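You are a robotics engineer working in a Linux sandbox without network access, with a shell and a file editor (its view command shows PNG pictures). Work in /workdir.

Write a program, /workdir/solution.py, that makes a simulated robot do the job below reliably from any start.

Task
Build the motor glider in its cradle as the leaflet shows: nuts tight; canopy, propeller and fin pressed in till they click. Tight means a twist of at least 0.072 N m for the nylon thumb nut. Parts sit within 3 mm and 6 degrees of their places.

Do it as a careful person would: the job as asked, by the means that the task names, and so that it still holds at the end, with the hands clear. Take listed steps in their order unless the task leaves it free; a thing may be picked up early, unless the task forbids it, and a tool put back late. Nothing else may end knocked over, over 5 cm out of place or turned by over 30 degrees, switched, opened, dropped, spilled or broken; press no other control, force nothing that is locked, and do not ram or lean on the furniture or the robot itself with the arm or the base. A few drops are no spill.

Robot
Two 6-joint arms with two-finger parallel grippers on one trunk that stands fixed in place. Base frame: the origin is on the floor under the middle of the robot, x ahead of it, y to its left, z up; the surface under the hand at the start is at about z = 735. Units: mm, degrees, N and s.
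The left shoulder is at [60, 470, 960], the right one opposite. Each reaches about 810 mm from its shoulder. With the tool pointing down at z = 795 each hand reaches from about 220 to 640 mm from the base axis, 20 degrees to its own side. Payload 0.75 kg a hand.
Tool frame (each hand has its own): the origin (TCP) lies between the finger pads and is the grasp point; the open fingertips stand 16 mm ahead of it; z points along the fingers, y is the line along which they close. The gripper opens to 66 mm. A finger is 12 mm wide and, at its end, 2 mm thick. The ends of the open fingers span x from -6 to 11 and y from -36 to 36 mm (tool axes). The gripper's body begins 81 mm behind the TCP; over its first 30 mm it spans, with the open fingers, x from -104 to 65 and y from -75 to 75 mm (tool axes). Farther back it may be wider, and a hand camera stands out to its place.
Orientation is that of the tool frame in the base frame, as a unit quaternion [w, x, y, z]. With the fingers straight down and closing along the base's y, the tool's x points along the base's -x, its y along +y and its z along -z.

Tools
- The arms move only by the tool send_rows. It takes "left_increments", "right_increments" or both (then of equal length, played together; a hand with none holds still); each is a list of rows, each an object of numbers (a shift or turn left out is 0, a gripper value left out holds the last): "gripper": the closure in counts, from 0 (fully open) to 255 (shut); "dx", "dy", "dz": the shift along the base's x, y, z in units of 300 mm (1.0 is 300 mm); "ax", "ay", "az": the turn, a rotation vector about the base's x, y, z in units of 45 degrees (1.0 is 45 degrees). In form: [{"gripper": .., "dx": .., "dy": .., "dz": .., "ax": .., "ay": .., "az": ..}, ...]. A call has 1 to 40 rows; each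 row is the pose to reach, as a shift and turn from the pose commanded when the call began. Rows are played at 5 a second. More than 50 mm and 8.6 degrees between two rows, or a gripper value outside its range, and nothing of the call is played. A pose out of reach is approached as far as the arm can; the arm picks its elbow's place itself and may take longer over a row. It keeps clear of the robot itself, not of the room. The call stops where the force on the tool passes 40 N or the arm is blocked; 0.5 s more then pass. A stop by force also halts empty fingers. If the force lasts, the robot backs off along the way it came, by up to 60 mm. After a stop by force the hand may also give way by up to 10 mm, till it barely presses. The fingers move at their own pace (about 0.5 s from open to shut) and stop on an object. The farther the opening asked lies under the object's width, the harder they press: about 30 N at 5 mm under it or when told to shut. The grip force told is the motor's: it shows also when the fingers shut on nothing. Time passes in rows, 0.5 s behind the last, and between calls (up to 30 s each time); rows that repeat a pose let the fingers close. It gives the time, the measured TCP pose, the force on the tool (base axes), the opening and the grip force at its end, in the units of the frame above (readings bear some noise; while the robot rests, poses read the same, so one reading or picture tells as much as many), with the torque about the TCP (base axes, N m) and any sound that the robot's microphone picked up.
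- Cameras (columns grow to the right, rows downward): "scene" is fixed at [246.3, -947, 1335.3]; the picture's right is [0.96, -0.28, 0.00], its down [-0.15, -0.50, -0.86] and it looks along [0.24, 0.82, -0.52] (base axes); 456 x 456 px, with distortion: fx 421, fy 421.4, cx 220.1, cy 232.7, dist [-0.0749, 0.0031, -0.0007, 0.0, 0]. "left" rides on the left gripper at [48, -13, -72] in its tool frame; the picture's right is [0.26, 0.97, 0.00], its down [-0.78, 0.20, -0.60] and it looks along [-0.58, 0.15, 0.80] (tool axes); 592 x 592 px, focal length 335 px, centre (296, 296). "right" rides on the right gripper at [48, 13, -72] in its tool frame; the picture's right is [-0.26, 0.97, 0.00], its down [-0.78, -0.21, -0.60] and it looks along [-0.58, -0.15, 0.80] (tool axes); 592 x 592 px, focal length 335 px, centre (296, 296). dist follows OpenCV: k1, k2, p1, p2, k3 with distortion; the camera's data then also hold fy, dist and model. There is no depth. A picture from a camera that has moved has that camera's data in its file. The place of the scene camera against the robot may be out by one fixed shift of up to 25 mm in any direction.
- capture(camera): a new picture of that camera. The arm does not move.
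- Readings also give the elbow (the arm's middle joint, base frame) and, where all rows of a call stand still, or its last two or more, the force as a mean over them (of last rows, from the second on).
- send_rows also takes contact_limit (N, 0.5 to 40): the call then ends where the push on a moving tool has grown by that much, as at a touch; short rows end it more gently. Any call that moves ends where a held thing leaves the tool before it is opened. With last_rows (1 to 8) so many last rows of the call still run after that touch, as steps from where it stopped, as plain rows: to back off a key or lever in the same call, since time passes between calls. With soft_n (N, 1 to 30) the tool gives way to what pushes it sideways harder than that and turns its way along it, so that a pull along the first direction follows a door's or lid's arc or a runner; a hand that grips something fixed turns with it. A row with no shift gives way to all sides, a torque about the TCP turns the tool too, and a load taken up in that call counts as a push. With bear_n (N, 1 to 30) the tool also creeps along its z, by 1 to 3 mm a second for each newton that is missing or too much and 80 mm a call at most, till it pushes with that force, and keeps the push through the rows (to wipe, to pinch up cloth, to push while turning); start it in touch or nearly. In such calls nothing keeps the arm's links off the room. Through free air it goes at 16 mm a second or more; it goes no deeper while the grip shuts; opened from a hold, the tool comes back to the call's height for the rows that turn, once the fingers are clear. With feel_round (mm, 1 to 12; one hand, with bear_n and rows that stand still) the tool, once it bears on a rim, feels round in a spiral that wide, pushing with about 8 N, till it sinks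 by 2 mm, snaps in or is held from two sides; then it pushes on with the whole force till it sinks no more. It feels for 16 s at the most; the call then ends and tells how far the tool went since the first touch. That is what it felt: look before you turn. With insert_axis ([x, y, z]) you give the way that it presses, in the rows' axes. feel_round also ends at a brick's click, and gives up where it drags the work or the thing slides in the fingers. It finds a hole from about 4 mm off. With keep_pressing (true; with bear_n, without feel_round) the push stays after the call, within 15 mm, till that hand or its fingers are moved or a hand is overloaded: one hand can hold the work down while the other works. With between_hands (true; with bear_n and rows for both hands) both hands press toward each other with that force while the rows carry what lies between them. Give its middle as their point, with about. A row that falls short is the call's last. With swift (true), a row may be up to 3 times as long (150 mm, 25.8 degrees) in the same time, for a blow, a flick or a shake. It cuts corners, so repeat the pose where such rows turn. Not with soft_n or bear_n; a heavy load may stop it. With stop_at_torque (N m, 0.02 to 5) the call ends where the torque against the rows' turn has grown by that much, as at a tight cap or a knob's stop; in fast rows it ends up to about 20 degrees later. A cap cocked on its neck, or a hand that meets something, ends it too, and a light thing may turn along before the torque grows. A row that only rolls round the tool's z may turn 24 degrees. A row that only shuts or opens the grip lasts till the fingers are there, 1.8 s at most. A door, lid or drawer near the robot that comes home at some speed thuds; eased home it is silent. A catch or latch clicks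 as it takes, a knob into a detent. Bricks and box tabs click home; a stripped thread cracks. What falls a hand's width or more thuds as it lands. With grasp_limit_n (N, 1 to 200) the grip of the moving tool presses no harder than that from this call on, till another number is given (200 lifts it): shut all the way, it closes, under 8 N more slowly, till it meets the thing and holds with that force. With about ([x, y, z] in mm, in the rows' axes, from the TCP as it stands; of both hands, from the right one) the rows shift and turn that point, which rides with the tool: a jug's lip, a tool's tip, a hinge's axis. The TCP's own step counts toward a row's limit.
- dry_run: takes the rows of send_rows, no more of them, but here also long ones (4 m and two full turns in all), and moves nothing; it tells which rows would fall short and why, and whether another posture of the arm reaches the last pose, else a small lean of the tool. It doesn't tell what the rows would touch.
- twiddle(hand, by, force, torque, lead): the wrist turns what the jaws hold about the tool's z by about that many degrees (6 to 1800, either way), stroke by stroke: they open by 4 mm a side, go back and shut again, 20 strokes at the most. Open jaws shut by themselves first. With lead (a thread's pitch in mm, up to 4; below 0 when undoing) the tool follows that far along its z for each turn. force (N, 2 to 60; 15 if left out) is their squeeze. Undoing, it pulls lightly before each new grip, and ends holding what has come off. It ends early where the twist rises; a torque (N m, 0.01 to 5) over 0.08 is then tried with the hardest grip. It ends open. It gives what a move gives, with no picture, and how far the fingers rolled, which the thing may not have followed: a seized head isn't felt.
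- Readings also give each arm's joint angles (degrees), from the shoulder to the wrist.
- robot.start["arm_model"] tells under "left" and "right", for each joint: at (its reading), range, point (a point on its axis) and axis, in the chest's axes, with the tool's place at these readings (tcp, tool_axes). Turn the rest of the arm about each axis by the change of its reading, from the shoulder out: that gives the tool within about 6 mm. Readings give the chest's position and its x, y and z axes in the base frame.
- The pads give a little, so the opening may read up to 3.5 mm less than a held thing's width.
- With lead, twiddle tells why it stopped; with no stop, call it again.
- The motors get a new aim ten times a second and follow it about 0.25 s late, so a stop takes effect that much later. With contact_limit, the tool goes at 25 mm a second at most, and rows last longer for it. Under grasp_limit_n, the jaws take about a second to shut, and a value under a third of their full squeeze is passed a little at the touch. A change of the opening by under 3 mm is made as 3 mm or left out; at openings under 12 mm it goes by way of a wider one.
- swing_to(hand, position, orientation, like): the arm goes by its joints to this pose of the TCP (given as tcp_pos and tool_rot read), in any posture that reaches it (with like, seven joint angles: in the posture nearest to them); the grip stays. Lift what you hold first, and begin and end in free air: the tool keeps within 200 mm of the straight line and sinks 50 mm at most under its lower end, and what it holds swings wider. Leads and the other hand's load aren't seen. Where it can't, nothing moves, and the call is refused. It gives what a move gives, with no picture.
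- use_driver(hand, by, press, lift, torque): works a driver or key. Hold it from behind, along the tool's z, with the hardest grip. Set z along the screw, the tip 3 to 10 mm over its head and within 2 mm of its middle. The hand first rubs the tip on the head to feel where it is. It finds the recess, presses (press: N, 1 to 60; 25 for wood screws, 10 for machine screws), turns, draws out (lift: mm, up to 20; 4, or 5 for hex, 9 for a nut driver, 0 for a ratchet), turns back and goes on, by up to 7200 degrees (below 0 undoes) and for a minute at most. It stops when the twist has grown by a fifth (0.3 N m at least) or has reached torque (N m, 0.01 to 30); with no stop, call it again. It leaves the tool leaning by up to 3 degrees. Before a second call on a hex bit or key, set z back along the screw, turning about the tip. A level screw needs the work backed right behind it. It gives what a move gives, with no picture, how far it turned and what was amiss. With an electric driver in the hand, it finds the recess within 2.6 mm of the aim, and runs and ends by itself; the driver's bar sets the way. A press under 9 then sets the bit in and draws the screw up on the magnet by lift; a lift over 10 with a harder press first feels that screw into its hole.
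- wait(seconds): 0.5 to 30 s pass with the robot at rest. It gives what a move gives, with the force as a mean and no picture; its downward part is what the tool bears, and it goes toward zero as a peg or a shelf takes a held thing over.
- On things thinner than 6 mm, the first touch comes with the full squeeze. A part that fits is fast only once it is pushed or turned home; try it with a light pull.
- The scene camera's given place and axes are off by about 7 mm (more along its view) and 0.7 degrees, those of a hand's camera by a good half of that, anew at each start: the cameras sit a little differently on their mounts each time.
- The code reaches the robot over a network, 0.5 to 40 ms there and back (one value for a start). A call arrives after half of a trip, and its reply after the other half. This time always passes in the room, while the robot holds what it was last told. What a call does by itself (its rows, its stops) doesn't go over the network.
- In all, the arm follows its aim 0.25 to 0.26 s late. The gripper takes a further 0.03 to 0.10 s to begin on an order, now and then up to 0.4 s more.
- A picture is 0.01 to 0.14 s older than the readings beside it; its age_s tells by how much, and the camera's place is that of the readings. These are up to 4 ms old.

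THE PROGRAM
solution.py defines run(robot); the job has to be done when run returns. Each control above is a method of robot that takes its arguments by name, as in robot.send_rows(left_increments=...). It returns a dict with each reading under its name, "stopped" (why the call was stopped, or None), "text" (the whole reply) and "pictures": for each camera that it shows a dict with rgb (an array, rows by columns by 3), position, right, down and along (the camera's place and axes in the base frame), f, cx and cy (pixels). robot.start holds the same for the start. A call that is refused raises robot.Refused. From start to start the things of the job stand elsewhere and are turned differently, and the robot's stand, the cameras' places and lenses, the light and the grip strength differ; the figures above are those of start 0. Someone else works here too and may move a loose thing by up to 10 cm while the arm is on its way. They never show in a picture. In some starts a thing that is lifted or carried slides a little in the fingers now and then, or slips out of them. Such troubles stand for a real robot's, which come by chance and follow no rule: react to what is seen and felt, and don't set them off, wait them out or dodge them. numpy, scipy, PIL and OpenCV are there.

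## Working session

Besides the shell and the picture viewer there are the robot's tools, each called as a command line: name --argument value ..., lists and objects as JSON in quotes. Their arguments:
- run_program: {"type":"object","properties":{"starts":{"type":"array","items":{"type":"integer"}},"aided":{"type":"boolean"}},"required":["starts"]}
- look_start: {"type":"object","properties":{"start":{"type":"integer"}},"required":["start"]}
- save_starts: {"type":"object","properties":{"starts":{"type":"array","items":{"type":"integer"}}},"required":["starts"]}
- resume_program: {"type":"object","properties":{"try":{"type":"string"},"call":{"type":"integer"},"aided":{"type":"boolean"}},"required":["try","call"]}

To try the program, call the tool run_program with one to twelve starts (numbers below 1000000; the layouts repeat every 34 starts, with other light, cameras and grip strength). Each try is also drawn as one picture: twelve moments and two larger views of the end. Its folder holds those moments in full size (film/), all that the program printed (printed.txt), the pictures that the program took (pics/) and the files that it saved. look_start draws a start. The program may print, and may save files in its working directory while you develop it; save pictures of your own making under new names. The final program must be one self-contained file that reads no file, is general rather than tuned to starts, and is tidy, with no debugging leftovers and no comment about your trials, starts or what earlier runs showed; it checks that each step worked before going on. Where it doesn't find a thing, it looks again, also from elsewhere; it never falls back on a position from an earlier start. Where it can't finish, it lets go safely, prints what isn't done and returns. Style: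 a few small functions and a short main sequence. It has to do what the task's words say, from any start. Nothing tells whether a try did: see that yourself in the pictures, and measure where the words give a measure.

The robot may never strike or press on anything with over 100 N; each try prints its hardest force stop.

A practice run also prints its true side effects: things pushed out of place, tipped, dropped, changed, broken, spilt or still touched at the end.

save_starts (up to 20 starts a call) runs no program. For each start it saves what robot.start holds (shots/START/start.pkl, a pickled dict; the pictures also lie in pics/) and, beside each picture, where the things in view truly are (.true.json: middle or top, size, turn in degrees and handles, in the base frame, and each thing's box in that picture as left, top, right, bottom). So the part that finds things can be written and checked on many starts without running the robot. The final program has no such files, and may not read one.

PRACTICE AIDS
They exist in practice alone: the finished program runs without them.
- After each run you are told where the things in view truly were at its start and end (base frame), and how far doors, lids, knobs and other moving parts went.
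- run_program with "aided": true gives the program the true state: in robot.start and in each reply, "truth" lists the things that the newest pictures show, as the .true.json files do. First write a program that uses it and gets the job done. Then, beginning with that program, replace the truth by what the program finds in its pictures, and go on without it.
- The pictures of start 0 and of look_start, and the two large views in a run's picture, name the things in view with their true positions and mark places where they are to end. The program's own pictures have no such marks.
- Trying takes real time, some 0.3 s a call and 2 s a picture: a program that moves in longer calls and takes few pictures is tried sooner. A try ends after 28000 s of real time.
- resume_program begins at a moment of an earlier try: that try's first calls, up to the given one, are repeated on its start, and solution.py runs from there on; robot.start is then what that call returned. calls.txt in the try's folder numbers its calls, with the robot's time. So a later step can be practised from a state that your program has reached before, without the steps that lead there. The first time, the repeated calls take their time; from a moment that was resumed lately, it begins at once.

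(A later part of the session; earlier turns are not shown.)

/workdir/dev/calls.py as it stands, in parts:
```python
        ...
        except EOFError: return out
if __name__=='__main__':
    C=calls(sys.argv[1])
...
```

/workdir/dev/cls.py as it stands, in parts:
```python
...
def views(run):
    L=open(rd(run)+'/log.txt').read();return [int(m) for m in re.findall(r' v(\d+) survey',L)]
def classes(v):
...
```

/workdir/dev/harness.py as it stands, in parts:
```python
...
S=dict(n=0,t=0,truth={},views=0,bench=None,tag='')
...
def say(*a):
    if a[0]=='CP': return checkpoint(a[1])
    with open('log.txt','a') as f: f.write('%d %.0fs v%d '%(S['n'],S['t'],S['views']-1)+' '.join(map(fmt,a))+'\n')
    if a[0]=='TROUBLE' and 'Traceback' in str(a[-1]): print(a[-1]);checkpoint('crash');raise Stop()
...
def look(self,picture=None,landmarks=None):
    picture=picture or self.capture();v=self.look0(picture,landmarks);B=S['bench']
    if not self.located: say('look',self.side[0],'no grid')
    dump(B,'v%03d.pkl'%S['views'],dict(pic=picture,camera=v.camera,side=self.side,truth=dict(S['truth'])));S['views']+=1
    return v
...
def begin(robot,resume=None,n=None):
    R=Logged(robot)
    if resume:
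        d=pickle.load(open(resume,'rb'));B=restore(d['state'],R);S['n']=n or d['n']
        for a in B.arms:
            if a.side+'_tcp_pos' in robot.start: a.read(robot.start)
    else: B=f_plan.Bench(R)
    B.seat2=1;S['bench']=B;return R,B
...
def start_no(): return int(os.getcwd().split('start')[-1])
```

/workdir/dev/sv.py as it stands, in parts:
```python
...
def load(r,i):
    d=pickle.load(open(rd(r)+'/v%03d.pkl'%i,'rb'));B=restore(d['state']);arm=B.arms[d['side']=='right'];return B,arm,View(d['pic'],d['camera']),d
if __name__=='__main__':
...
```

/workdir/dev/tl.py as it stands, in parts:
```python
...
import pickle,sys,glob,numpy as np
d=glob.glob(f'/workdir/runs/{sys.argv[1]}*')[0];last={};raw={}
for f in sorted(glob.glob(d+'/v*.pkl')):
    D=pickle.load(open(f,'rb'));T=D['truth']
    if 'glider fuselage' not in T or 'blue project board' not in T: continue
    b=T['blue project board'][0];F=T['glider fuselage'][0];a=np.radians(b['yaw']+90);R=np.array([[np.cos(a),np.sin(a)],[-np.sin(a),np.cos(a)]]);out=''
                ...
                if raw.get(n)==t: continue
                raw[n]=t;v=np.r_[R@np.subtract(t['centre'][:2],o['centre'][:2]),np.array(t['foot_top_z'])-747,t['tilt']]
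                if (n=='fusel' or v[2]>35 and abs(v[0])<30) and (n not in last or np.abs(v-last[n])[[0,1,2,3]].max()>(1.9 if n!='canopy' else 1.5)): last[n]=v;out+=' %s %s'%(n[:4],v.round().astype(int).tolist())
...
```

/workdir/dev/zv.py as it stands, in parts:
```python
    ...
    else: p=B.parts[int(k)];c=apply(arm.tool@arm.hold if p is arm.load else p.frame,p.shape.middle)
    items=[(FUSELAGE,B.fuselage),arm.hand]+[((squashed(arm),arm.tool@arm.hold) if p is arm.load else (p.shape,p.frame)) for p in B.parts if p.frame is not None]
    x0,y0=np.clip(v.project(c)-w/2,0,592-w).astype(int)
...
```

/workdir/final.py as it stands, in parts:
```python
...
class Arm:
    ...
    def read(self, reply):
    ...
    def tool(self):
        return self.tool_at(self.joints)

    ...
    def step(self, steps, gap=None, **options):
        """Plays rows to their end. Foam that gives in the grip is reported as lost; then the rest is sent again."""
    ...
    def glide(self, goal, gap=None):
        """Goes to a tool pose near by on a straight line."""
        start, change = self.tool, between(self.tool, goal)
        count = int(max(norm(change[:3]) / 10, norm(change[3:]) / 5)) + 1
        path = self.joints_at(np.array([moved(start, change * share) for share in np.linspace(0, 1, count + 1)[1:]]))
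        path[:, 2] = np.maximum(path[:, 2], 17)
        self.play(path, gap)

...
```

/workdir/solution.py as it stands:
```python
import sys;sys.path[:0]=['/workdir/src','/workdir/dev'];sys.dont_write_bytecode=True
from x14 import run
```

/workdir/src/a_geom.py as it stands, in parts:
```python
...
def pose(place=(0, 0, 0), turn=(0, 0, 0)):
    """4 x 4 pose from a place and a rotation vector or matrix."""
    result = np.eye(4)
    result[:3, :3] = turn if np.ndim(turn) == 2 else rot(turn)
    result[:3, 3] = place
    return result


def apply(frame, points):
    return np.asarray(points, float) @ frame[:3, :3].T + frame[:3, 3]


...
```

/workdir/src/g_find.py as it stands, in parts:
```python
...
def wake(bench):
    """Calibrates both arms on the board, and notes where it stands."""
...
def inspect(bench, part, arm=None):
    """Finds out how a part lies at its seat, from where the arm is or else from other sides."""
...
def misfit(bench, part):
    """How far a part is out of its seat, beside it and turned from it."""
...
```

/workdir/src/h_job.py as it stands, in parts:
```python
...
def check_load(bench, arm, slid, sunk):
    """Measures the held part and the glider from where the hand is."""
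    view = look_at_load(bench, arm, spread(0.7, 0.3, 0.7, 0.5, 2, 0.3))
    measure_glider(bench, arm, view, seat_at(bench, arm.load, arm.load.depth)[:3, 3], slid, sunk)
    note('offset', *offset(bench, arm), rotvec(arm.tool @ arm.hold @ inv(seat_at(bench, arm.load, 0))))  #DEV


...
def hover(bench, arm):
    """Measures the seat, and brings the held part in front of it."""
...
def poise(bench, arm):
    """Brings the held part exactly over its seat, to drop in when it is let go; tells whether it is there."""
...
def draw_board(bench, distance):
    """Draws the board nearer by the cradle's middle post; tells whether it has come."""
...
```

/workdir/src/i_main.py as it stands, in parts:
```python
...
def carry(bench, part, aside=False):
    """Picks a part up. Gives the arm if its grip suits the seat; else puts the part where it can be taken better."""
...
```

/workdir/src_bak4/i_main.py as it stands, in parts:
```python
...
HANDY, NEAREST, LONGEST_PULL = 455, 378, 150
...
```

```bash
cd /workdir; W=150 dev/lg 046_start171 3000 | awk '$1>=244 && $1<=275' | cut -c1-140; echo; W=150 dev/lg 046_start174 3000 | awk '($1>=108 && $1<=120)||($1>=392 && $1<=404)'; echo; W=150 dev/lg 046_start175 3000 | awk '($1>=166 && $1<=178)'
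```

```text
244 v75 arrived [ 0.75 -0.31 0.19 -0.1 0.17 0.39] [-1.5 0. 1.7]
246 v75 gripped 24.50 33.20 26 [ 0.38 -0.56 0.25] [-1.1 1.6 4. ]
247 v76 load propeller [(158, 220), (154, 220)] [ 0.35 -0.09 -0.15 2.13 -0.33 0.93]
251 v77 rehearsed [-1.9 1.76 2.36 -0.17 -0.08 -0.07]
252 v77 rehearsed [ 1.48 0.76 1.49 -0.18 -0.42 -0.07]
256 v78 load propeller [(123, 220), (162, 211)] [-0.66 0.12 5.51 0.84 -0.59 0.71]
256 v78 glider [(77, 99)] [ 0.27 -0.4 0.08 -0. 0.06 0.06]
256 v78 offset 13.98 [ 1.59 0. 21.36] [ 0.99 -2.16 -0.94]
257 v78 !! stopped in row 4 (left hand): the held thing left the tool; the commanded pose is now the measured one {}
257 v78 TROUBLE install stopped in row 4 (left hand): the held thing left the tool; the commanded pose is now the measured one
265 v79 measure propeller [(6, 85), (8, 83)] [-5.78 0.1 -0.07 -0.06 -4.15 -1.05]
265 v79 hint propeller 1.12 [ 41.53 219.42 12.74] [-0.2 -0. 0.98]
267 v80 measure propeller [(0, 0), (0, 0)] [-0. 0. 0. 0. 0. 0.]
267 v80 spotted propeller 1.23 [ 41.85 219.97 12.75] [-0.19 -0. 0.98]
267 v80 PLAN propeller left 17 True 18.68 15.00 [ 15.28 199.6 56.09]
270 v81 measure propeller [(104, 150), (104, 149)] [-0. 0.17 0.02 -1.73 3.61 0.73]
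271 v81 rehearsed [ 3.16 0.74 4.87 -0.32 -0.57 0.88]
272 v81 rehearsed [-0.78 0.78 -0.89 0.37 0.43 -0.21]
273 v82 measure propeller [(154, 193)] [-0.2 0.09 0.12 -1.57 -0.84 -0.24]
274 v82 arrived [-0.81 0.29 -0.07 -0.2 0.05 0.32] [-0.4 0.8 0.5]

108 v43 measure receiver [(39, 43), (40, 42)] [-0.32 -0.39 -0.04 0.04 0. 2.99]
109 v43 rehearsed [-2.36 4.92 -2.58 0.23 0.28 0.67]
110 v43 rehearsed [ 2.04 0.53 -0.07 -0.1 -0.39 -0.32]
111 v44 measure receiver [(46, 61), (45, 61)] [ 0.03 0.03 -0.07 0.05 -0.01 0.43]
112 v44 arrived [-1.87 0.69 1.5 0.07 0.43 0.47] [-1.4 0.3 1.5]
113 v44 arrived [-0.55 -0.86 -1.51 0.25 0.1 -0.24] [-2.3 1.2 -0.2]
115 v44 gripped 12.80 33.00 14 [ 0.31 -1.41 -1.55] [-1.1 -0.5 0.9]
116 v45 load receiver [(37, 41), (35, 40)] [-0.25 0.04 0.57 0.08 0.02 0.17]
118 v45 !! stopped in row 3 (left hand): the held thing left the tool; the commanded pose is now the measured one {}
118 v45 TROUBLE install stopped in row 3 (left hand): the held thing left the tool; the commanded pose is now the measured one
392 v121 measure fin [(27, 101), (87, 89)] [-4.46 0.49 0.04 0.13 -7.73 -0.04]
393 v121 rehearsed [ 2.09 5.31 4.5 0.36 -0.67 -0.29]
394 v121 rehearsed [ 1.54 -0.01 1.23 -0.03 0.13 0.25]
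395 v122 measure fin [(105, 105)] [-0.06 -0. 0.26 0.18 0.11 -0.04]
396 v122 arrived [-2.08 -0.92 -0.69 -0.31 -0.46 -0.13] [-0.3 -0.5 0.7]
397 v122 arrived [ 0.05 0.25 1.02 0.01 0.36 -0.19] [ 0.9 -0.4 1.2]
399 v122 gripped 2.00 32.80 5 [-0.15 -0.05 0.24] [0.2 0.5 2.5]
400 v123 load fin [(84, 85)] [-0.27 0.6 -0.01 -0.85 0. -0.79]
402 v123 !! stopped in row 8 (right hand): the held thing left the tool; the commanded pose is now the measured one {}
402 v123 TROUBLE install stopped in row 8 (right hand): the held thing left the tool; the commanded pose is now the measured one

166 v62 measure servo [(55, 60)] [-0.22 0.03 0.01 -0.02 0.04 0.47]
167 v62 rehearsed [-0.05 1.54 1.46 0.21 -0.44 0.33]
168 v63 measure servo [(65, 71)] [ 0.06 0.08 0.02 -0.02 0.09 0.57]
169 v63 arrived [-3. -0.41 -1.4 -0.22 0.32 0.06] [-1.6 0.4 0.9]
170 v63 arrived [ 1.17 -0.29 0.94 -0.04 -0.01 -0.17] [-0.5 -0.3 1.2]
172 v63 gripped 20.90 25.60 22 [0.55 1.41 0.84] [-1.4 0.3 3.3]
173 v64 load servo [(47, 63), (53, 69)] [ 0.11 0.05 0.15 1.01 -0.07 0.54]
176 v64 !! stopped in row 19 (right hand): the held thing left the tool; the commanded pose is now the measured one {}
176 v64 TROUBLE install stopped in row 19 (right hand): the held thing left the tool; the commanded pose is now the measured one
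```

```bash
cd /workdir/dev; cat > tp.py <<'EOF'
"""tp.py runglob: tailplane drops"""
import pickle,sys,glob,re,numpy as np
np.set_printoptions(precision=1,suppress=True,linewidth=200)
def rel(T,n):
    b=T['blue project board'][0];F=T['glider fuselage'][0];a=np.radians(b['yaw']+90);R=np.array([[np.cos(a),np.sin(a)],[-np.sin(a),np.cos(a)]])
    t=[l[0] for k,l in T.items() if n in k][0];o=b if n=='fusel' else F
    return np.r_[R@np.subtract(t['centre'][:2],o['centre'][:2]),np.array(t['foot_top_z'])-747,t['tilt'],(t['yaw']-o['yaw']+90)%180-90]
if __name__=='__main__':
  for d in sorted(glob.glob('/workdir/runs/'+sys.argv[1]+'*')):
    L=open(d+'/log.txt').read().split('\n')
    for i,l in enumerate(L):
        if 'seated tailplane' in l:
            p=[m for m in L[max(i-8,0):i] if ' poise ' in m]
            if p:
                v=int(l.split()[2][1:]);D=pickle.load(open(d+'/v%03d.pkl'%v,'rb'));g=[m for m in L[:i] if 'gripped' in m][-1].split()[4]
                print(d[-8:],'v',v,'gap',g,' '.join(p[-1].split()[4:9]),'fus true',rel(D['truth'],'fusel')[:2],'est',D['state']['fuselage'][:2,3],'tail',rel(D['truth'],'tailpl'))
EOF
python tp.py 04[346]; python - <<'EOF'
import pickle
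D=pickle.load(open('/workdir/runs/046_start179/v080.pkl','rb'))
for k in D['truth']:
    if 'tailpl' in k or 'fus' in k: print(D['truth'][k])
EOF
```

```text
start171 v 93 gap 34.70 3.21 [-0.44 -0.11 0. ] fus true [15.9 -4.3] est [15.2 -0.8] tail [  -1.1 -176.    63.    73.     5.     0. ]
start171 v 105 gap 60.90 3.40 [ 0.07 -0.36 0. fus true [15.4 21.7] est [11.8 17. ] tail [  -3.1 -180.    67.    75.     1.     0. ]
start171 v 111 gap 34.30 4.33 [ 0.38 -0.01 0. fus true [15.4 20.7] est [11.5 14.9] tail [  -3. -172.   64.   69.    0.    0.]
start171 v 122 gap 34.70 5.25 [-0.32 -0.35 0. ] fus true [15.3 17.7] est [12.6 21.9] tail [  -3.1 -175.    64.    69.     0.     0. ]
start171 v 128 gap 57.80 3.71 [ 0.02 -0.21 0. fus true [15.2 12.7] est [12.6 16.1] tail [  -3. -172.   64.   69.    0.    0.]
start174 v 114 gap 34.50 5.17 [-0.28 0.04 0. ] fus true [14.9 -3.5] est [15.8  4.1] tail [   1.  -173.1   64.    69.     0.     0. ]
start174 v 120 gap 57.70 4.79 [-0. -0.14 0. ] fus true [15.9 -3.6] est [15.5 -0.9] tail [   1.  -173.1   64.    69.     0.     0. ]
start176 v 89 gap 34.80 5.69 [-0.21 -0.19 0. ] fus true [15. -4.] est [16.3 -0.8] tail [   2. -176.   64.   69.    0.    0.]
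start178 v 95 gap 36.00 4.33 [ 0.32 -0.54 0. fus true [14.1 -3.5] est [14.3 -0.9] tail [   1.  -172.1   64.    69.     0.     0. ]
start179 v 75 gap 34.60 5.45 [0.05 0.07 0. ] fus true [14.8 -3.8] est [14.2 -0.8] tail [  -0.2 -176.2   64.    69.     0.     0. ]
start179 v 81 gap 57.80 4.61 [-0.15 -0.18 0. ] fus true [14.8 -3.8] est [13.5 -0.9] tail [  -1.2 -176.2   64.    69.     0.     0. ]
start179 v 87 gap 57.80 5.04 [-0.3 -0.02 0. ] fus true [14.8 -3.8] est [14.3 -0.9] tail [  -3.  -172.1   64.    69.     0.     0. ]
start180 v 102 gap 36.60 5.49 [-0.35 0.45 0. ] fus true [14.9 -2.5] est [14.  -0.8] tail [   0.9 -176.1   64.    69.     0.     0. ]
start180 v 108 gap 58.00 2.71 [-0.45 -0.19 0. ] fus true [14.9 -4.5] est [14.4 -0.8] tail [  -1.  -172.1   64.    69.     0.     1. ]
start181 v 71 gap 34.60 4.25 [-0.41 -0.03 0. ] fus true [15.9 -4.6] est [16.1 -0.9] tail [  -1.1 -175.1   64.    69.     0.     0. ]
[{'name': 'glider tailplane', 'centre': [449.0, -196.0, 821.0], 'size': [59.0, 172.0, 5.0], 'yaw': -90.0, 'tilt': 1, 'foot_top_z': [817.0, 825.0]}]
[{'name': 'glider fuselage', 'centre': [441.0, -23.0, 815.0], 'size': [407.0, 44.0, 64.0], 'yaw': -88.0, 'tilt': 0, 'foot_top_z': [783.0, 847.0]}]
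```

```bash
cd /workdir/dev; cat > t1.py <<'EOF'
from sv import *
from tp import rel
for r,a,b in (('046_start179',70,88),('046_start176',85,91),('046_start178',91,96)):
  for i in range(a,b):
    B,arm,v,d=load(r,i);p=B.parts[6];T=d['truth'];t=T['glider tailplane'][0]
    fr=arm.tool@arm.hold if arm.load is p else p.frame
    if fr is None: continue
    print(r[-3:],i,'held' if arm.load is p else '    ','gap %.1f'%arm.gap,'est rel',(inv(B.fuselage)@fr)[:3,3].round(1),'true rel',rel(T,'tailpl'),t['size'],'pinch',apply(inv(B.fuselage)@arm.tool,PINCH).round(1))
EOF
python t1.py; python sv.py 046_start179 s500 74:300 75:300:n 76:400:n
```

```text
179 70      gap 66.0 est rel [   4.6 -284.3    9.3] true rel [   5.3 -280.7   10.    15.     0.     0. ] [59.0, 172.0, 5.0] pinch [   6.9 -285.7   54.3]
179 71      gap 66.0 est rel [   6.  -283.9    9.6] true rel [   5.3 -280.7   10.    15.     0.     0. ] [59.0, 172.0, 5.0] pinch [   6.6 -283.8   22.7]
179 72 held gap 34.6 est rel [   5.9 -285.     9.5] true rel [   8.3 -281.8   10.    16.     1.     0. ] [59.0, 172.0, 5.0] pinch [   7.9 -285.    10.4]
179 73 held gap 34.6 est rel [   1.9 -134.7  105.9] true rel [   3.1 -131.3  105.   112.     1.     0. ] [59.0, 172.0, 5.0] pinch [   1.9 -134.5  106. ]
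179 74 held gap 34.6 est rel [   1.  -175.2   75.7] true rel [  -0.  -172.2   73.    82.     1.    -1. ] [59.0, 172.0, 5.0] pinch [   0.8 -174.9   75.9]
179 75      gap 65.7 est rel [   0.  -175.9   69.4] true rel [  -0.2 -176.2   64.    69.     0.     0. ] [59.0, 172.0, 5.0] pinch [  -1.1 -176.5   95.6]
179 76      gap 65.7 est rel [   0.3 -179.5   63.9] true rel [  -0.2 -176.2   64.    69.     0.     0. ] [59.0, 172.0, 5.0] pinch [   1.2 -181.2  112.4]
179 77      gap 65.7 est rel [   0.3 -179.5   64. ] true rel [  -0.2 -176.2   64.    69.     0.     0. ] [59.0, 172.0, 5.0] pinch [   0.6 -179.6   77.7]
179 78 held gap 57.8 est rel [   0.6 -176.1   64.2] true rel [  -1.  -172.2   64.    70.     1.     0. ] [59.0, 172.0, 5.0] pinch [   0.4 -176.1   66. ]
179 79 held gap 35.6 est rel [   2.6 -136.4  108.4] true rel [   3.1 -132.3  106.   113.     1.    -2. ] [59.0, 172.0, 5.0] pinch [   3.  -135.9  109.6]
179 80 held gap 35.0 est rel [  -0.9 -176.8   73.4] true rel [  -1.1 -173.2   70.    78.     1.    -2. ] [59.0, 172.0, 5.0] pinch [  -0.5 -176.3   74.6]
179 81      gap 65.7 est rel [  -0.2 -176.2   68.6] true rel [  -1.2 -176.2   64.    69.     0.     0. ] [59.0, 172.0, 5.0] pinch [  -2.3 -176.    97.9]
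179 82      gap 65.7 est rel [  -0.4 -179.6   64.1] true rel [  -1.2 -176.2   64.    69.     0.     0. ] [59.0, 172.0, 5.0] pinch [  -0.4 -181.5  116.9]
179 83      gap 65.7 est rel [  -0.4 -179.6   64.1] true rel [  -1.2 -176.2   64.    69.     0.     0. ] [59.0, 172.0, 5.0] pinch [  -1.4 -179.8   76. ]
179 84 held gap 57.8 est rel [  -0.6 -176.1   64. ] true rel [  -1.1 -173.2   64.    70.     1.     1. ] [59.0, 172.0, 5.0] pinch [  -1.  -176.1   65.5]
179 85 held gap 57.8 est rel [  -0.2 -133.2  106.8] true rel [  -0.8 -129.1  106.   112.     0.     1. ] [59.0, 172.0, 5.0] pinch [  -0.6 -132.8  107.2]
179 86 held gap 57.8 est rel [  -0.3 -176.2   74.6] true rel [  -2.  -172.1   73.    80.     1.     1. ] [59.0, 172.0, 5.0] pinch [  -0.8 -175.7   74.9]
179 87      gap 66.0 est rel [  -0.3 -176.    69. ] true rel [  -3.  -172.1   64.    69.     0.     0. ] [59.0, 172.0, 5.0] pinch [  -1.3 -176.8   95. ]
176 85      gap 66.0 est rel [  11.5 -292.3    8.5] true rel [  13. -280.   10.   15.    0.   -1.] [59.0, 172.0, 5.0] pinch [  12.4 -292.2   21.5]
176 86 held gap 34.8 est rel [  11.4 -293.     8.2] true rel [  13. -281.   10.   15.    0.   -1.] [59.0, 172.0, 5.0] pinch [  11.4 -293.     9.3]
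176 87 held gap 34.8 est rel [   1.6 -132.5  102.1] true rel [   3. -121.  102.  109.    1.   -1.] [59.0, 172.0, 5.0] pinch [   1.9 -132.3  102.4]
176 88 held gap 34.8 est rel [   0.1 -175.2   75.7] true rel [   3. -172.   74.   82.    1.    0.] [59.0, 172.0, 5.0] pinch [   0.2 -175.    76. ]
176 89      gap 65.8 est rel [  -0.2 -176.2   69.7] true rel [   2. -176.   64.   69.    0.    0.] [59.0, 172.0, 5.0] pinch [  -0.2 -176.8   97.6]
176 90      gap 65.8 est rel [   0.5 -179.4   64. ] true rel [   2. -176.   64.   69.    0.    0.] [59.0, 172.0, 5.0] pinch [   2.6 -179.8  116.2]
178 91      gap 65.9 est rel [   5.8 -291.5    9.2] true rel [   6.8 -279.9   10.    15.     0.     0. ] [59.0, 172.0, 5.0] pinch [   4.5 -291.2   22.2]
178 92 held gap 36.0 est rel [   5.9 -291.5    9.1] true rel [   6.8 -279.9   10.    15.     0.     0. ] [59.0, 172.0, 5.0] pinch [   7.7 -291.5   11.4]
178 93 held gap 36.0 est rel [   3.7 -129.4  105.5] true rel [   5.1 -117.9  106.   112.     1.     0. ] [59.0, 172.0, 5.0] pinch [   4.8 -129.1  107.4]
178 94 held gap 36.0 est rel [   1.5 -175.3   76.7] true rel [   1.  -171.1   74.    83.     1.     0. ] [59.0, 172.0, 5.0] pinch [   2.4 -175.    78.6]
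178 95      gap 66.0 est rel [   0.3 -176.5   68.3] true rel [   1.  -172.1   64.    69.     0.     0. ] [59.0, 172.0, 5.0] pinch [   0.9 -176.5   94. ]
```

View /workdir/pics/m.png

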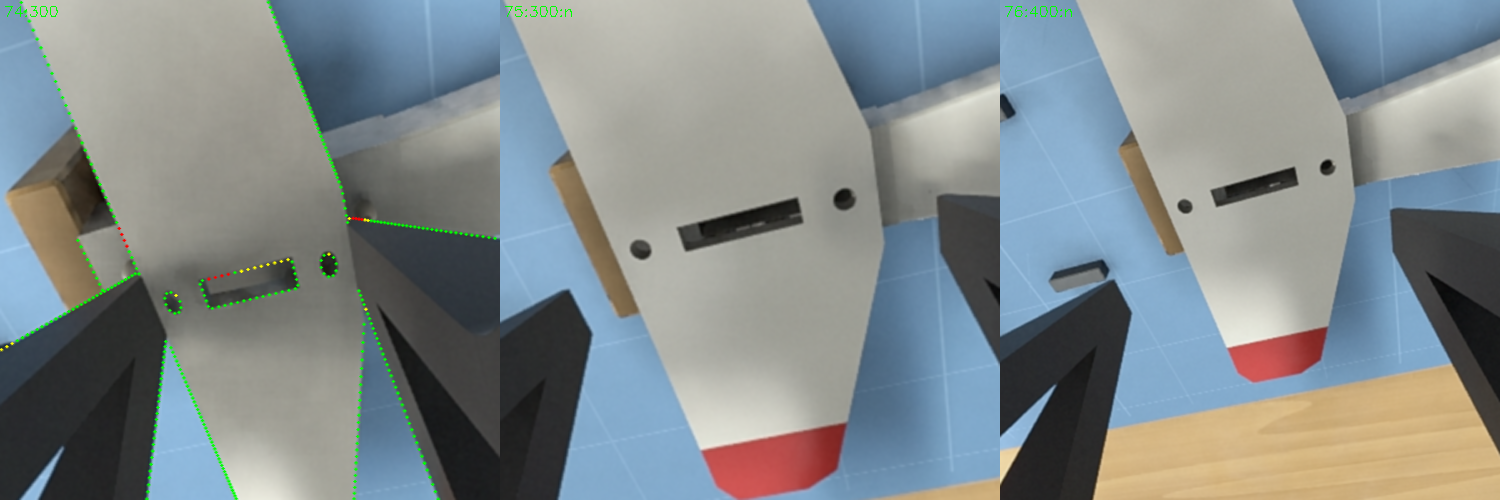

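```bash
cd /workdir; cat > dev/x15.py <<'EOF'
from harness import *
import i_main
from i_main import *
from tp import rel
def run(robot):
    R,B=begin(robot);S['limit']=300;k=start_no()%4
    try:
        wake(B);draw_board(B,HANDY)
        p=B.parts[6];p.squeeze=(200,200,7,4)[k]
        arm=carry(B,p)
        hover(B,arm)
        if k==0:
            for g in (42,48,52,55,56.5):
                arm.step([np.zeros(6)]*4,np.linspace(arm.gap,g,4));say('open',g,arm.gap,arm.squeeze)
        if k==1:
            for f in (20,12,7,4):
                arm.step([np.zeros(6)]*4,0,grasp_limit_n=f);say('limit',f,arm.gap,arm.squeeze)
        check_load(B,arm,.3,.3);say('T0',arm.gap,arm.squeeze,rel(S['truth'],'tailpl'))
        say('poised',poise(B,arm),arm.gap,arm.squeeze)
        say('CP','poised')
        g=arm.gap;part=p;part.frame,arm.load=arm.tool@arm.hold,None
        arm.step([np.zeros(6)]*12,np.linspace(g,63,12))
        arm.look();say('T1',arm.gap,rel(S['truth'],'tailpl'))
        arm.glide(pose(35*Z)@arm.tool,66)
        inspect(B,p,arm);say('T2',misfit(B,p),rel(S['truth'],'tailpl'))
    except (Stop,Trouble) as e: say('STOPPED',e)
EOF
sed -i 's/from x[0-9]* import/from x15 import/' solution.py
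```

```text
(no output)
```

run_program --starts '[176,177,178,179,180,181,182,183,184,185,186,187]' --aided true

```text
start 176: the program ran to its end; ended at 54 s after 34 calls; force stops 0; side effects: none; picture: runs/047_start176/film.png
truly, at the start (base frame, mm): slim battery middle [423.0, 212.0, 757.0], turned -67.0 degrees; glider receiver middle [529.0, 69.0, 757.0], turned -49.0 degrees; tail servo middle [407.0, -199.0, 760.0], turned -68.0 degrees; tail servo middle [312.0, -448.0, 760.0], turned 48.0 degrees; glider wing middle [340.0, -70.0, 769.0], turned 0.0 degrees; glider tailplane middle [475.0, -354.0, 759.0], turned -90.0 degrees; glider canopy middle [519.0, 189.0, 759.0], turned 94.0 degrees; nylon thumb nut middle [557.0, 301.0, 753.0], turned -88.0 degrees; glider fin middle [555.0, -458.0, 789.0], turned -90.0 degrees; glider propeller middle [457.0, 311.0, 768.0], turned -180.0 degrees; glider fuselage middle [470.0, -74.0, 815.0], turned -90.0 degrees; blue project board middle [455.0, -70.0, 771.0], turned -90.0 degrees
truly, at the end (base frame, mm): slim battery middle [423.0, 212.0, 757.0], turned -67.0 degrees; glider receiver middle [529.0, 69.0, 757.0], turned -49.0 degrees; tail servo middle [312.0, -448.0, 760.0], turned 48.0 degrees; glider wing middle [340.0, -70.0, 769.0], turned 0.0 degrees; glider tailplane middle [470.0, -245.0, 813.0], turned -90.0 degrees; glider canopy middle [519.0, 189.0, 759.0], turned 94.0 degrees; nylon thumb nut middle [557.0, 301.0, 753.0], turned -89.0 degrees; glider propeller middle [457.0, 311.0, 768.0], turned -180.0 degrees; blue project board middle [455.0, -70.0, 771.0], turned -90.0 degrees; glider fuselage middle [470.0, -74.0, 815.0], turned -90.0 degrees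; carbon arm middle [199.0, 634.0, 952.0], turned 3.0 degrees; racing drone middle [408.0, 731.0, 963.0], turned -2.0 degrees

start 177: the program ran to its end; ended at 132 s after 61 calls; force stops 0; side effects: none; picture: runs/047_start177/film.png
truly, at the start (base frame, mm): slim battery middle [469.0, 41.0, 757.0], turned -103.0 degrees; glider receiver middle [564.0, 410.0, 757.0], turned 140.0 degrees; tail servo middle [399.0, -322.0, 760.0], turned 123.0 degrees; tail servo middle [420.0, -411.0, 760.0], turned -13.0 degrees; glider wing middle [390.0, -20.0, 769.0], turned 0.0 degrees; glider tailplane middle [525.0, -304.0, 759.0], turned -90.0 degrees; glider canopy middle [571.0, 259.0, 759.0], turned -141.0 degrees; nylon thumb nut middle [662.0, 352.0, 753.0], turned 113.0 degrees; nylon thumb nut middle [593.0, -69.0, 753.0], turned -76.0 degrees; glider fin middle [605.0, -408.0, 789.0], turned -90.0 degrees; glider propeller middle [507.0, 361.0, 768.0], turned -180.0 degrees; glider fuselage middle [520.0, -24.0, 815.0], turned -90.0 degrees; blue project board middle [505.0, -20.0, 771.0], turned -90.0 degrees
truly, at the end (base frame, mm): slim battery middle [389.0, 43.0, 757.0], turned -102.0 degrees; glider receiver middle [477.0, 413.0, 757.0], turned 141.0 degrees; tail servo middle [329.0, -322.0, 760.0], turned 125.0 degrees; glider wing middle [310.0, -20.0, 769.0], turned 1.0 degrees; glider tailplane middle [442.0, -194.0, 813.0], turned -89.0 degrees; glider canopy middle [486.0, 262.0, 759.0], turned -140.0 degrees; nylon thumb nut middle [576.0, 357.0, 753.0], turned 114.0 degrees; nylon thumb nut middle [515.0, -65.0, 753.0], turned -75.0 degrees; glider propeller middle [415.0, 362.0, 768.0], turned -179.0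 degrees; blue project board middle [422.0, -18.0, 771.0], turned -89.0 degrees; glider fuselage middle [438.0, -22.0, 815.0], turned -89.0 degrees; carbon arm middle [249.0, 684.0, 952.0], turned 3.0 degrees

start 178: the program ran to its end; ended at 179 s after 89 calls; force stops 0; side effects: none; picture: runs/047_start178/film.png
truly, at the start (base frame, mm): slim battery middle [451.0, 350.0, 757.0], turned 102.0 degrees; glider receiver middle [698.0, 555.0, 742.0], turned -173.0 degrees; tail servo middle [400.0, -295.0, 760.0], turned 62.0 degrees; tail servo middle [454.0, -257.0, 760.0], turned -4.0 degrees; glider wing middle [440.0, 80.0, 769.0], turned 0.0 degrees; glider tailplane middle [575.0, -204.0, 759.0], turned -90.0 degrees; glider canopy middle [613.0, 357.0, 759.0], turned 25.0 degrees; nylon thumb nut middle [712.0, 438.0, 753.0], turned 104.0 degrees; nylon thumb nut middle [626.0, -274.0, 753.0], turned 19.0 degrees; glider fin middle [655.0, -308.0, 789.0], turned -90.0 degrees; glider propeller middle [557.0, 461.0, 768.0], turned -180.0 degrees; glider fuselage middle [570.0, 76.0, 815.0], turned -90.0 degrees; blue project board middle [555.0, 80.0, 771.0], turned -90.0 degrees
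truly, at the end (base frame, mm): slim battery middle [328.0, 349.0, 757.0], turned 99.0 degrees; glider receiver middle [698.0, 555.0, 742.0], turned -173.0 degrees; tail servo middle [251.0, -294.0, 760.0], turned 60.0 degrees; tail servo middle [307.0, -258.0, 760.0], turned -6.0 degrees; glider wing middle [306.0, 79.0, 769.0], turned -2.0 degrees; glider tailplane middle [428.0, -101.0, 813.0], turned -92.0 degrees; glider canopy middle [490.0, 349.0, 759.0], turned 23.0 degrees; nylon thumb nut middle [593.0, 426.0, 753.0], turned 101.0 degrees; nylon thumb nut middle [478.0, -282.0, 753.0], turned 16.0 degrees; glider fin middle [499.0, -316.0, 789.0], turned -92.0 degrees; glider propeller middle [436.0, 454.0, 768.0], turned 178.0 degrees; blue project board middle [419.0, 75.0, 771.0], turned -92.0 degrees; glider fuselage middle [434.0, 70.0, 815.0], turned -92.0 degrees

start 179: the program ran to its end; ended at 105 s after 53 calls; force stops 0; side effects: none; picture: runs/047_start179/film.png
truly, at the start (base frame, mm): slim battery middle [597.0, 455.0, 743.0], turned -17.0 degrees; glider receiver middle [696.0, 355.0, 757.0], turned -113.0 degrees; tail servo middle [462.0, -399.0, 760.0], turned 143.0 degrees; tail servo middle [490.0, -442.0, 760.0], turned -14.0 degrees; glider wing middle [440.0, -20.0, 769.0], turned 0.0 degrees; glider tailplane middle [575.0, -304.0, 759.0], turned -90.0 degrees; glider canopy middle [593.0, 262.0, 759.0], turned -83.0 degrees; nylon thumb nut middle [664.0, 77.0, 753.0], turned -147.0 degrees; nylon thumb nut middle [631.0, -64.0, 753.0], turned -79.0 degrees; glider fin middle [655.0, -408.0, 789.0], turned -90.0 degrees; glider propeller middle [557.0, 361.0, 768.0], turned -180.0 degrees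; glider fuselage middle [570.0, -24.0, 815.0], turned -90.0 degrees; blue project board middle [555.0, -20.0, 771.0], turned -90.0 degrees
truly, at the end (base frame, mm): slim battery middle [597.0, 456.0, 743.0], turned -15.0 degrees; glider receiver middle [555.0, 362.0, 757.0], turned -111.0 degrees; tail servo middle [352.0, -400.0, 760.0], turned 145.0 degrees; tail servo middle [382.0, -442.0, 760.0], turned -11.0 degrees; glider wing middle [313.0, -22.0, 769.0], turned 2.0 degrees; glider tailplane middle [449.0, -193.0, 813.0], turned -88.0 degrees; glider canopy middle [456.0, 265.0, 759.0], turned -81.0 degrees; nylon thumb nut middle [507.0, -59.0, 753.0], turned -77.0 degrees; glider fin middle [538.0, -401.0, 789.0], turned -88.0 degrees; glider propeller middle [414.0, 362.0, 768.0], turned -178.0 degrees; blue project board middle [427.0, -18.0, 771.0], turned -88.0 degrees; glider fuselage middle [442.0, -22.0, 815.0], turned -88.0 degrees

start 180: the program ran to its end; ended at 100 s after 51 calls; force stops 0; side effects: none; picture: runs/047_start180/film.png
truly, at the start (base frame, mm): slim battery middle [567.0, 444.0, 752.0], turned -47.0 degrees; glider receiver middle [741.0, 389.0, 757.0], turned 52.0 degrees; tail servo middle [476.0, -374.0, 760.0], turned -159.0 degrees; tail servo middle [420.0, -430.0, 760.0], turned -71.0 degrees; glider wing middle [440.0, -20.0, 769.0], turned 0.0 degrees; glider tailplane middle [575.0, -304.0, 759.0], turned -90.0 degrees; glider canopy middle [632.0, 199.0, 759.0], turned 115.0 degrees; nylon thumb nut middle [650.0, -78.0, 753.0], turned -159.0 degrees; glider fin middle [655.0, -408.0, 789.0], turned -90.0 degrees; glider propeller middle [557.0, 361.0, 768.0], turned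 -180.0 degrees; glider fuselage middle [570.0, -24.0, 815.0], turned -90.0 degrees; blue project board middle [555.0, -20.0, 771.0], turned -90.0 degrees
truly, at the end (base frame, mm): slim battery middle [518.0, 466.0, 743.0], turned -125.0 degrees; glider receiver middle [598.0, 395.0, 757.0], turned 54.0 degrees; tail servo middle [358.0, -376.0, 760.0], turned -157.0 degrees; tail servo middle [304.0, -433.0, 760.0], turned -68.0 degrees; glider wing middle [309.0, -23.0, 769.0], turned 2.0 degrees; glider tailplane middle [444.0, -194.0, 813.0], turned -88.0 degrees; glider canopy middle [494.0, 202.0, 759.0], turned 117.0 degrees; glider fin middle [536.0, -403.0, 789.0], turned -88.0 degrees; glider propeller middle [412.0, 360.0, 768.0], turned -178.0 degrees; blue project board middle [422.0, -20.0, 771.0], turned -88.0 degrees; glider fuselage middle [438.0, -23.0, 815.0], turned -88.0 degrees; carbon arm middle [299.0, 684.0, 952.0], turned 3.0 degrees

start 181: the program ran to its end; ended at 108 s after 48 calls; force stops 0; side effects: gl tail is still touched; picture: runs/047_start181/film.png
truly, at the start (base frame, mm): slim battery middle [466.0, 348.0, 757.0], turned 122.0 degrees; glider receiver middle [643.0, 236.0, 757.0], turned 51.0 degrees; tail servo middle [459.0, -469.0, 760.0], turned -128.0 degrees; tail servo middle [438.0, -335.0, 760.0], turned -105.0 degrees; glider wing middle [440.0, -20.0, 769.0], turned 0.0 degrees; glider tailplane middle [575.0, -304.0, 759.0], turned -90.0 degrees; glider canopy middle [749.0, 373.0, 759.0], turned -164.0 degrees; nylon thumb nut middle [725.0, -430.0, 753.0], turned 57.0 degrees; glider fin middle [655.0, -408.0, 789.0], turned -90.0 degrees; glider propeller middle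 [557.0, 361.0, 768.0], turned -180.0 degrees; carbon arm middle [299.0, 684.0, 952.0], turned 3.0 degrees; racing drone middle [508.0, 781.0, 963.0], turned -2.0 degrees; drone prop middle [696.0, 709.0, 953.0], turned -7.0 degrees
truly, at the end (base frame, mm): slim battery middle [316.0, 346.0, 757.0], turned 124.0 degrees; glider receiver middle [497.0, 240.0, 757.0], turned 53.0 degrees; tail servo middle [339.0, -471.0, 760.0], turned -125.0 degrees; tail servo middle [314.0, -338.0, 760.0], turned -102.0 degrees; glider wing middle [302.0, -23.0, 769.0], turned 2.0 degrees; glider tailplane middle [436.0, -151.0, 855.0], turned -87.0 degrees; glider canopy middle [598.0, 380.0, 759.0], turned -163.0 degrees; nylon thumb nut middle [508.0, 289.0, 753.0], turned 55.0 degrees; nylon thumb nut middle [604.0, -422.0, 753.0], turned 59.0 degrees; glider fin middle [531.0, -403.0, 789.0], turned -88.0 degrees; glider propeller middle [404.0, 360.0, 768.0], turned -178.0 degrees; glider fuselage middle [432.0, -22.0, 815.0], turned -88.0 degrees; blue project board middle [416.0, -19.0, 771.0], turned -88.0 degrees; carbon arm middle [299.0, 684.0, 952.0], turned 3.0 degrees

start 182: the program ran to its end; ended at 109 s after 55 calls; force stops 0; side effects: none; picture: runs/047_start182/film.png
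truly, at the start (base frame, mm): slim battery middle [570.0, 227.0, 757.0], turned 99.0 degrees; glider receiver middle [644.0, 411.0, 757.0], turned -14.0 degrees; tail servo middle [519.0, -136.0, 760.0], turned -105.0 degrees; tail servo middle [473.0, -438.0, 760.0], turned -106.0 degrees; glider wing middle [440.0, -20.0, 769.0], turned 0.0 degrees; glider tailplane middle [575.0, -304.0, 759.0], turned -90.0 degrees; glider canopy middle [651.0, 158.0, 759.0], turned 92.0 degrees; nylon thumb nut middle [703.0, 398.0, 753.0], turned 34.0 degrees; nylon thumb nut middle [611.0, -62.0, 753.0], turned 56.0 degrees; glider fin middle [655.0, -408.0, 789.0], turned -90.0 degrees; glider propeller middle [557.0, 361.0, 768.0], turned -180.0 degrees; glider fuselage middle [570.0, -24.0, 815.0], turned -90.0 degrees; blue project board middle [555.0, -20.0, 771.0], turned -90.0 degrees
truly, at the end (base frame, mm): slim battery middle [421.0, 229.0, 757.0], turned 101.0 degrees; glider receiver middle [488.0, 416.0, 757.0], turned -12.0 degrees; tail servo middle [384.0, -136.0, 760.0], turned -103.0 degrees; tail servo middle [351.0, -439.0, 760.0], turned -103.0 degrees; glider wing middle [300.0, -23.0, 769.0], turned 2.0 degrees; glider tailplane middle [435.0, -194.0, 813.0], turned -88.0 degrees; glider canopy middle [504.0, 163.0, 759.0], turned 94.0 degrees; nylon thumb nut middle [547.0, 405.0, 753.0], turned 36.0 degrees; nylon thumb nut middle [473.0, -58.0, 753.0], turned 58.0 degrees; glider fin middle [530.0, -402.0, 789.0], turned -88.0 degrees; glider propeller middle [400.0, 362.0, 768.0], turned -178.0 degrees; blue project board middle [413.0, -19.0, 771.0], turned -88.0 degrees; glider fuselage middle [428.0, -22.0, 815.0], turned -88.0 degrees

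start 183: the program ran to its end; ended at 109 s after 55 calls; force stops 0; side effects: none; picture: runs/047_start183/film.png
truly, at the start (base frame, mm): slim battery middle [530.0, 205.0, 757.0], turned -87.0 degrees; glider receiver middle [638.0, 345.0, 757.0], turned -145.0 degrees; tail servo middle [470.0, -449.0, 760.0], turned 24.0 degrees; tail servo middle [396.0, -353.0, 760.0], turned -161.0 degrees; glider wing middle [440.0, -20.0, 769.0], turned 0.0 degrees; glider tailplane middle [575.0, -304.0, 759.0], turned -90.0 degrees; glider canopy middle [620.0, 186.0, 759.0], turned 107.0 degrees; nylon thumb nut middle [715.0, 372.0, 753.0], turned -146.0 degrees; nylon thumb nut middle [730.0, -481.0, 741.0], turned -105.0 degrees; glider fin middle [655.0, -408.0, 789.0], turned -90.0 degrees; glider propeller middle [557.0, 361.0, 768.0], turned -180.0 degrees; glider fuselage middle [570.0, -24.0, 815.0], turned -90.0 degrees; blue project board middle [555.0, -20.0, 771.0], turned -90.0 degrees
truly, at the end (base frame, mm): slim battery middle [386.0, 205.0, 757.0], turned -85.0 degrees; glider receiver middle [489.0, 349.0, 757.0], turned -143.0 degrees; tail servo middle [353.0, -451.0, 760.0], turned 27.0 degrees; tail servo middle [276.0, -358.0, 760.0], turned -159.0 degrees; glider wing middle [305.0, -23.0, 769.0], turned 2.0 degrees; glider tailplane middle [441.0, -193.0, 813.0], turned -87.0 degrees; glider canopy middle [476.0, 190.0, 759.0], turned 109.0 degrees; nylon thumb nut middle [566.0, 379.0, 753.0], turned -144.0 degrees; nylon thumb nut middle [730.0, -481.0, 741.0], turned -105.0 degrees; glider fin middle [529.0, -402.0, 789.0], turned -88.0 degrees; glider propeller middle [405.0, 361.0, 768.0], turned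 -178.0 degrees; blue project board middle [418.0, -19.0, 771.0], turned -88.0 degrees; glider fuselage middle [434.0, -21.0, 815.0], turned -88.0 degrees

start 184: the program ran to its end; ended at 109 s after 53 calls; force stops 0; side effects: none; picture: runs/047_start184/film.png
truly, at the start (base frame, mm): slim battery middle [506.0, 94.0, 757.0], turned -77.0 degrees; glider receiver middle [716.0, 421.0, 757.0], turned -118.0 degrees; tail servo middle [552.0, -360.0, 760.0], turned -107.0 degrees; tail servo middle [556.0, -428.0, 760.0], turned 144.0 degrees; glider wing middle [440.0, -20.0, 769.0], turned 0.0 degrees; glider tailplane middle [575.0, -304.0, 759.0], turned -90.0 degrees; glider canopy middle [604.0, 223.0, 759.0], turned -48.0 degrees; nylon thumb nut middle [643.0, 34.0, 753.0], turned 29.0 degrees; nylon thumb nut middle [655.0, 104.0, 753.0], turned -8.0 degrees; glider fin middle [655.0, -408.0, 789.0], turned -90.0 degrees; glider propeller middle [557.0, 361.0, 768.0], turned -180.0 degrees; glider fuselage middle [570.0, -24.0, 815.0], turned -90.0 degrees; blue project board middle [555.0, -20.0, 771.0], turned -90.0 degrees
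truly, at the end (base frame, mm): slim battery middle [372.0, 92.0, 757.0], turned -75.0 degrees; glider receiver middle [571.0, 425.0, 757.0], turned -116.0 degrees; tail servo middle [435.0, -360.0, 760.0], turned -105.0 degrees; tail servo middle [441.0, -428.0, 760.0], turned 147.0 degrees; glider wing middle [310.0, -25.0, 769.0], turned 2.0 degrees; glider tailplane middle [445.0, -196.0, 813.0], turned -88.0 degrees; glider canopy middle [465.0, 224.0, 759.0], turned -46.0 degrees; nylon thumb nut middle [521.0, 107.0, 753.0], turned -6.0 degrees; glider fin middle [532.0, -405.0, 789.0], turned -88.0 degrees; glider propeller middle [412.0, 359.0, 768.0], turned -178.0 degrees; blue project board middle [423.0, -21.0, 771.0], turned -88.0 degrees; glider fuselage middle [439.0, -25.0, 815.0], turned -88.0 degrees

start 185: the program ran to its end; ended at 114 s after 58 calls; force stops 0; side effects: none; picture: runs/047_start185/film.png
truly, at the start (base frame, mm): slim battery middle [442.0, 362.0, 757.0], turned -124.0 degrees; tail servo middle [414.0, -291.0, 760.0], turned 151.0 degrees; tail servo middle [531.0, -429.0, 760.0], turned 132.0 degrees; glider wing middle [440.0, -20.0, 769.0], turned 0.0 degrees; glider tailplane middle [575.0, -304.0, 759.0], turned -90.0 degrees; glider canopy middle [617.0, 275.0, 759.0], turned -75.0 degrees; glider fin middle [655.0, -408.0, 789.0], turned -90.0 degrees; glider propeller middle [557.0, 361.0, 768.0], turned -180.0 degrees; glider fuselage middle [570.0, -24.0, 815.0], turned -90.0 degrees; blue project board middle [555.0, -20.0, 771.0], turned -90.0 degrees
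truly, at the end (base frame, mm): slim battery middle [299.0, 358.0, 757.0], turned -123.0 degrees; glider receiver middle [594.0, 455.0, 742.0], turned 23.0 degrees; tail servo middle [294.0, -295.0, 760.0], turned 153.0 degrees; tail servo middle [416.0, -429.0, 760.0], turned 134.0 degrees; glider wing middle [310.0, -23.0, 769.0], turned 2.0 degrees; glider tailplane middle [445.0, -195.0, 813.0], turned -88.0 degrees; glider canopy middle [477.0, 277.0, 759.0], turned -73.0 degrees; nylon thumb nut middle [499.0, 90.0, 753.0], turned 19.0 degrees; nylon thumb nut middle [490.0, -144.0, 753.0], turned -2.0 degrees; glider fin middle [537.0, -404.0, 789.0], turned -88.0 degrees; glider propeller middle [412.0, 360.0, 768.0], turned -178.0 degrees; blue project board middle [423.0, -20.0, 771.0], turned -88.0 degrees; glider fuselage middle [438.0, -24.0, 815.0], turned -88.0 degrees; carbon arm middle [299.0, 684.0, 952.0], turned 3.0 degrees

start 186: the program ran to its end; ended at 144 s after 69 calls; force stops 0; side effects: none; picture: runs/047_start186/film.png
truly, at the start (base frame, mm): slim battery middle [531.0, 462.0, 743.0], turned -7.0 degrees; tail servo middle [413.0, -413.0, 760.0], turned -97.0 degrees; tail servo middle [565.0, -429.0, 760.0], turned -99.0 degrees; glider wing middle [440.0, -20.0, 769.0], turned 0.0 degrees; glider tailplane middle [575.0, -304.0, 759.0], turned -90.0 degrees; glider canopy middle [730.0, 410.0, 759.0], turned -70.0 degrees; nylon thumb nut middle [598.0, -226.0, 753.0], turned 169.0 degrees; glider fin middle [655.0, -408.0, 789.0], turned -90.0 degrees; glider propeller middle [557.0, 361.0, 768.0], turned -180.0 degrees; carbon arm middle [299.0, 684.0, 952.0], turned 3.0 degrees; drone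 prop middle [163.0, 718.0, 953.0], turned 8.0 degrees; racing drone middle [508.0, 781.0, 963.0], turned -2.0 degrees; glider fuselage middle [570.0, -24.0, 815.0], turned -90.0 degrees; blue project board middle [555.0, -20.0, 771.0], turned -90.0 degrees
truly, at the end (base frame, mm): slim battery middle [531.0, 462.0, 743.0], turned -7.0 degrees; tail servo middle [286.0, -417.0, 760.0], turned -94.0 degrees; tail servo middle [438.0, -427.0, 760.0], turned -96.0 degrees; glider wing middle [296.0, -23.0, 769.0], turned 2.0 degrees; glider tailplane middle [431.0, -195.0, 813.0], turned -89.0 degrees; glider canopy middle [583.0, 415.0, 753.0], turned -82.0 degrees; nylon thumb nut middle [506.0, 422.0, 753.0], turned -55.0 degrees; nylon thumb nut middle [462.0, -223.0, 753.0], turned 171.0 degrees; glider fin middle [520.0, -403.0, 789.0], turned -88.0 degrees; glider propeller middle [398.0, 361.0, 768.0], turned -178.0 degrees; blue project board middle [410.0, -19.0, 771.0], turned -88.0 degrees; glider fuselage middle [425.0, -23.0, 815.0], turned -88.0 degrees; carbon arm middle [299.0, 684.0, 952.0], turned 3.0 degrees

start 187: the program ran to its end; ended at 127 s after 60 calls; force stops 0; side effects: none; picture: runs/047_start187/film.png
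truly, at the start (base frame, mm): slim battery middle [495.0, 419.0, 757.0], turned -10.0 degrees; glider receiver middle [641.0, 194.0, 757.0], turned 89.0 degrees; tail servo middle [421.0, -333.0, 760.0], turned 83.0 degrees; tail servo middle [370.0, -250.0, 760.0], turned -91.0 degrees; glider wing middle [440.0, -20.0, 769.0], turned 0.0 degrees; glider tailplane middle [575.0, -304.0, 759.0], turned -90.0 degrees; glider canopy middle [665.0, 265.0, 759.0], turned -90.0 degrees; nylon thumb nut middle [715.0, 393.0, 753.0], turned 146.0 degrees; nylon thumb nut middle [742.0, -463.0, 753.0], turned 175.0 degrees; glider fin middle [655.0, -408.0, 789.0], turned -90.0 degrees; glider propeller middle [557.0, 361.0, 768.0], turned -180.0 degrees; glider fuselage middle [570.0, -24.0, 815.0], turned -90.0 degrees; blue project board middle [555.0, -20.0, 771.0], turned -90.0 degrees
truly, at the end (base frame, mm): slim battery middle [342.0, 417.0, 757.0], turned -8.0 degrees; glider receiver middle [499.0, 199.0, 757.0], turned 92.0 degrees; tail servo middle [305.0, -337.0, 760.0], turned 86.0 degrees; tail servo middle [250.0, -257.0, 760.0], turned -88.0 degrees; glider wing middle [308.0, -24.0, 769.0], turned 3.0 degrees; glider tailplane middle [446.0, -194.0, 813.0], turned -87.0 degrees; glider canopy middle [519.0, 271.0, 759.0], turned -87.0 degrees; nylon thumb nut middle [563.0, 402.0, 753.0], turned 148.0 degrees; nylon thumb nut middle [632.0, -451.0, 753.0], turned 178.0 degrees; glider fin middle [541.0, -401.0, 789.0], turned -87.0 degrees; glider propeller middle [405.0, 361.0, 768.0], turned -177.0 degrees; blue project board middle [422.0, -19.0, 771.0], turned -87.0 degrees; glider fuselage middle [437.0, -22.0, 815.0], turned -87.0 degrees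; carbon arm middle [299.0, 684.0, 952.0], turned 3.0 degrees
```

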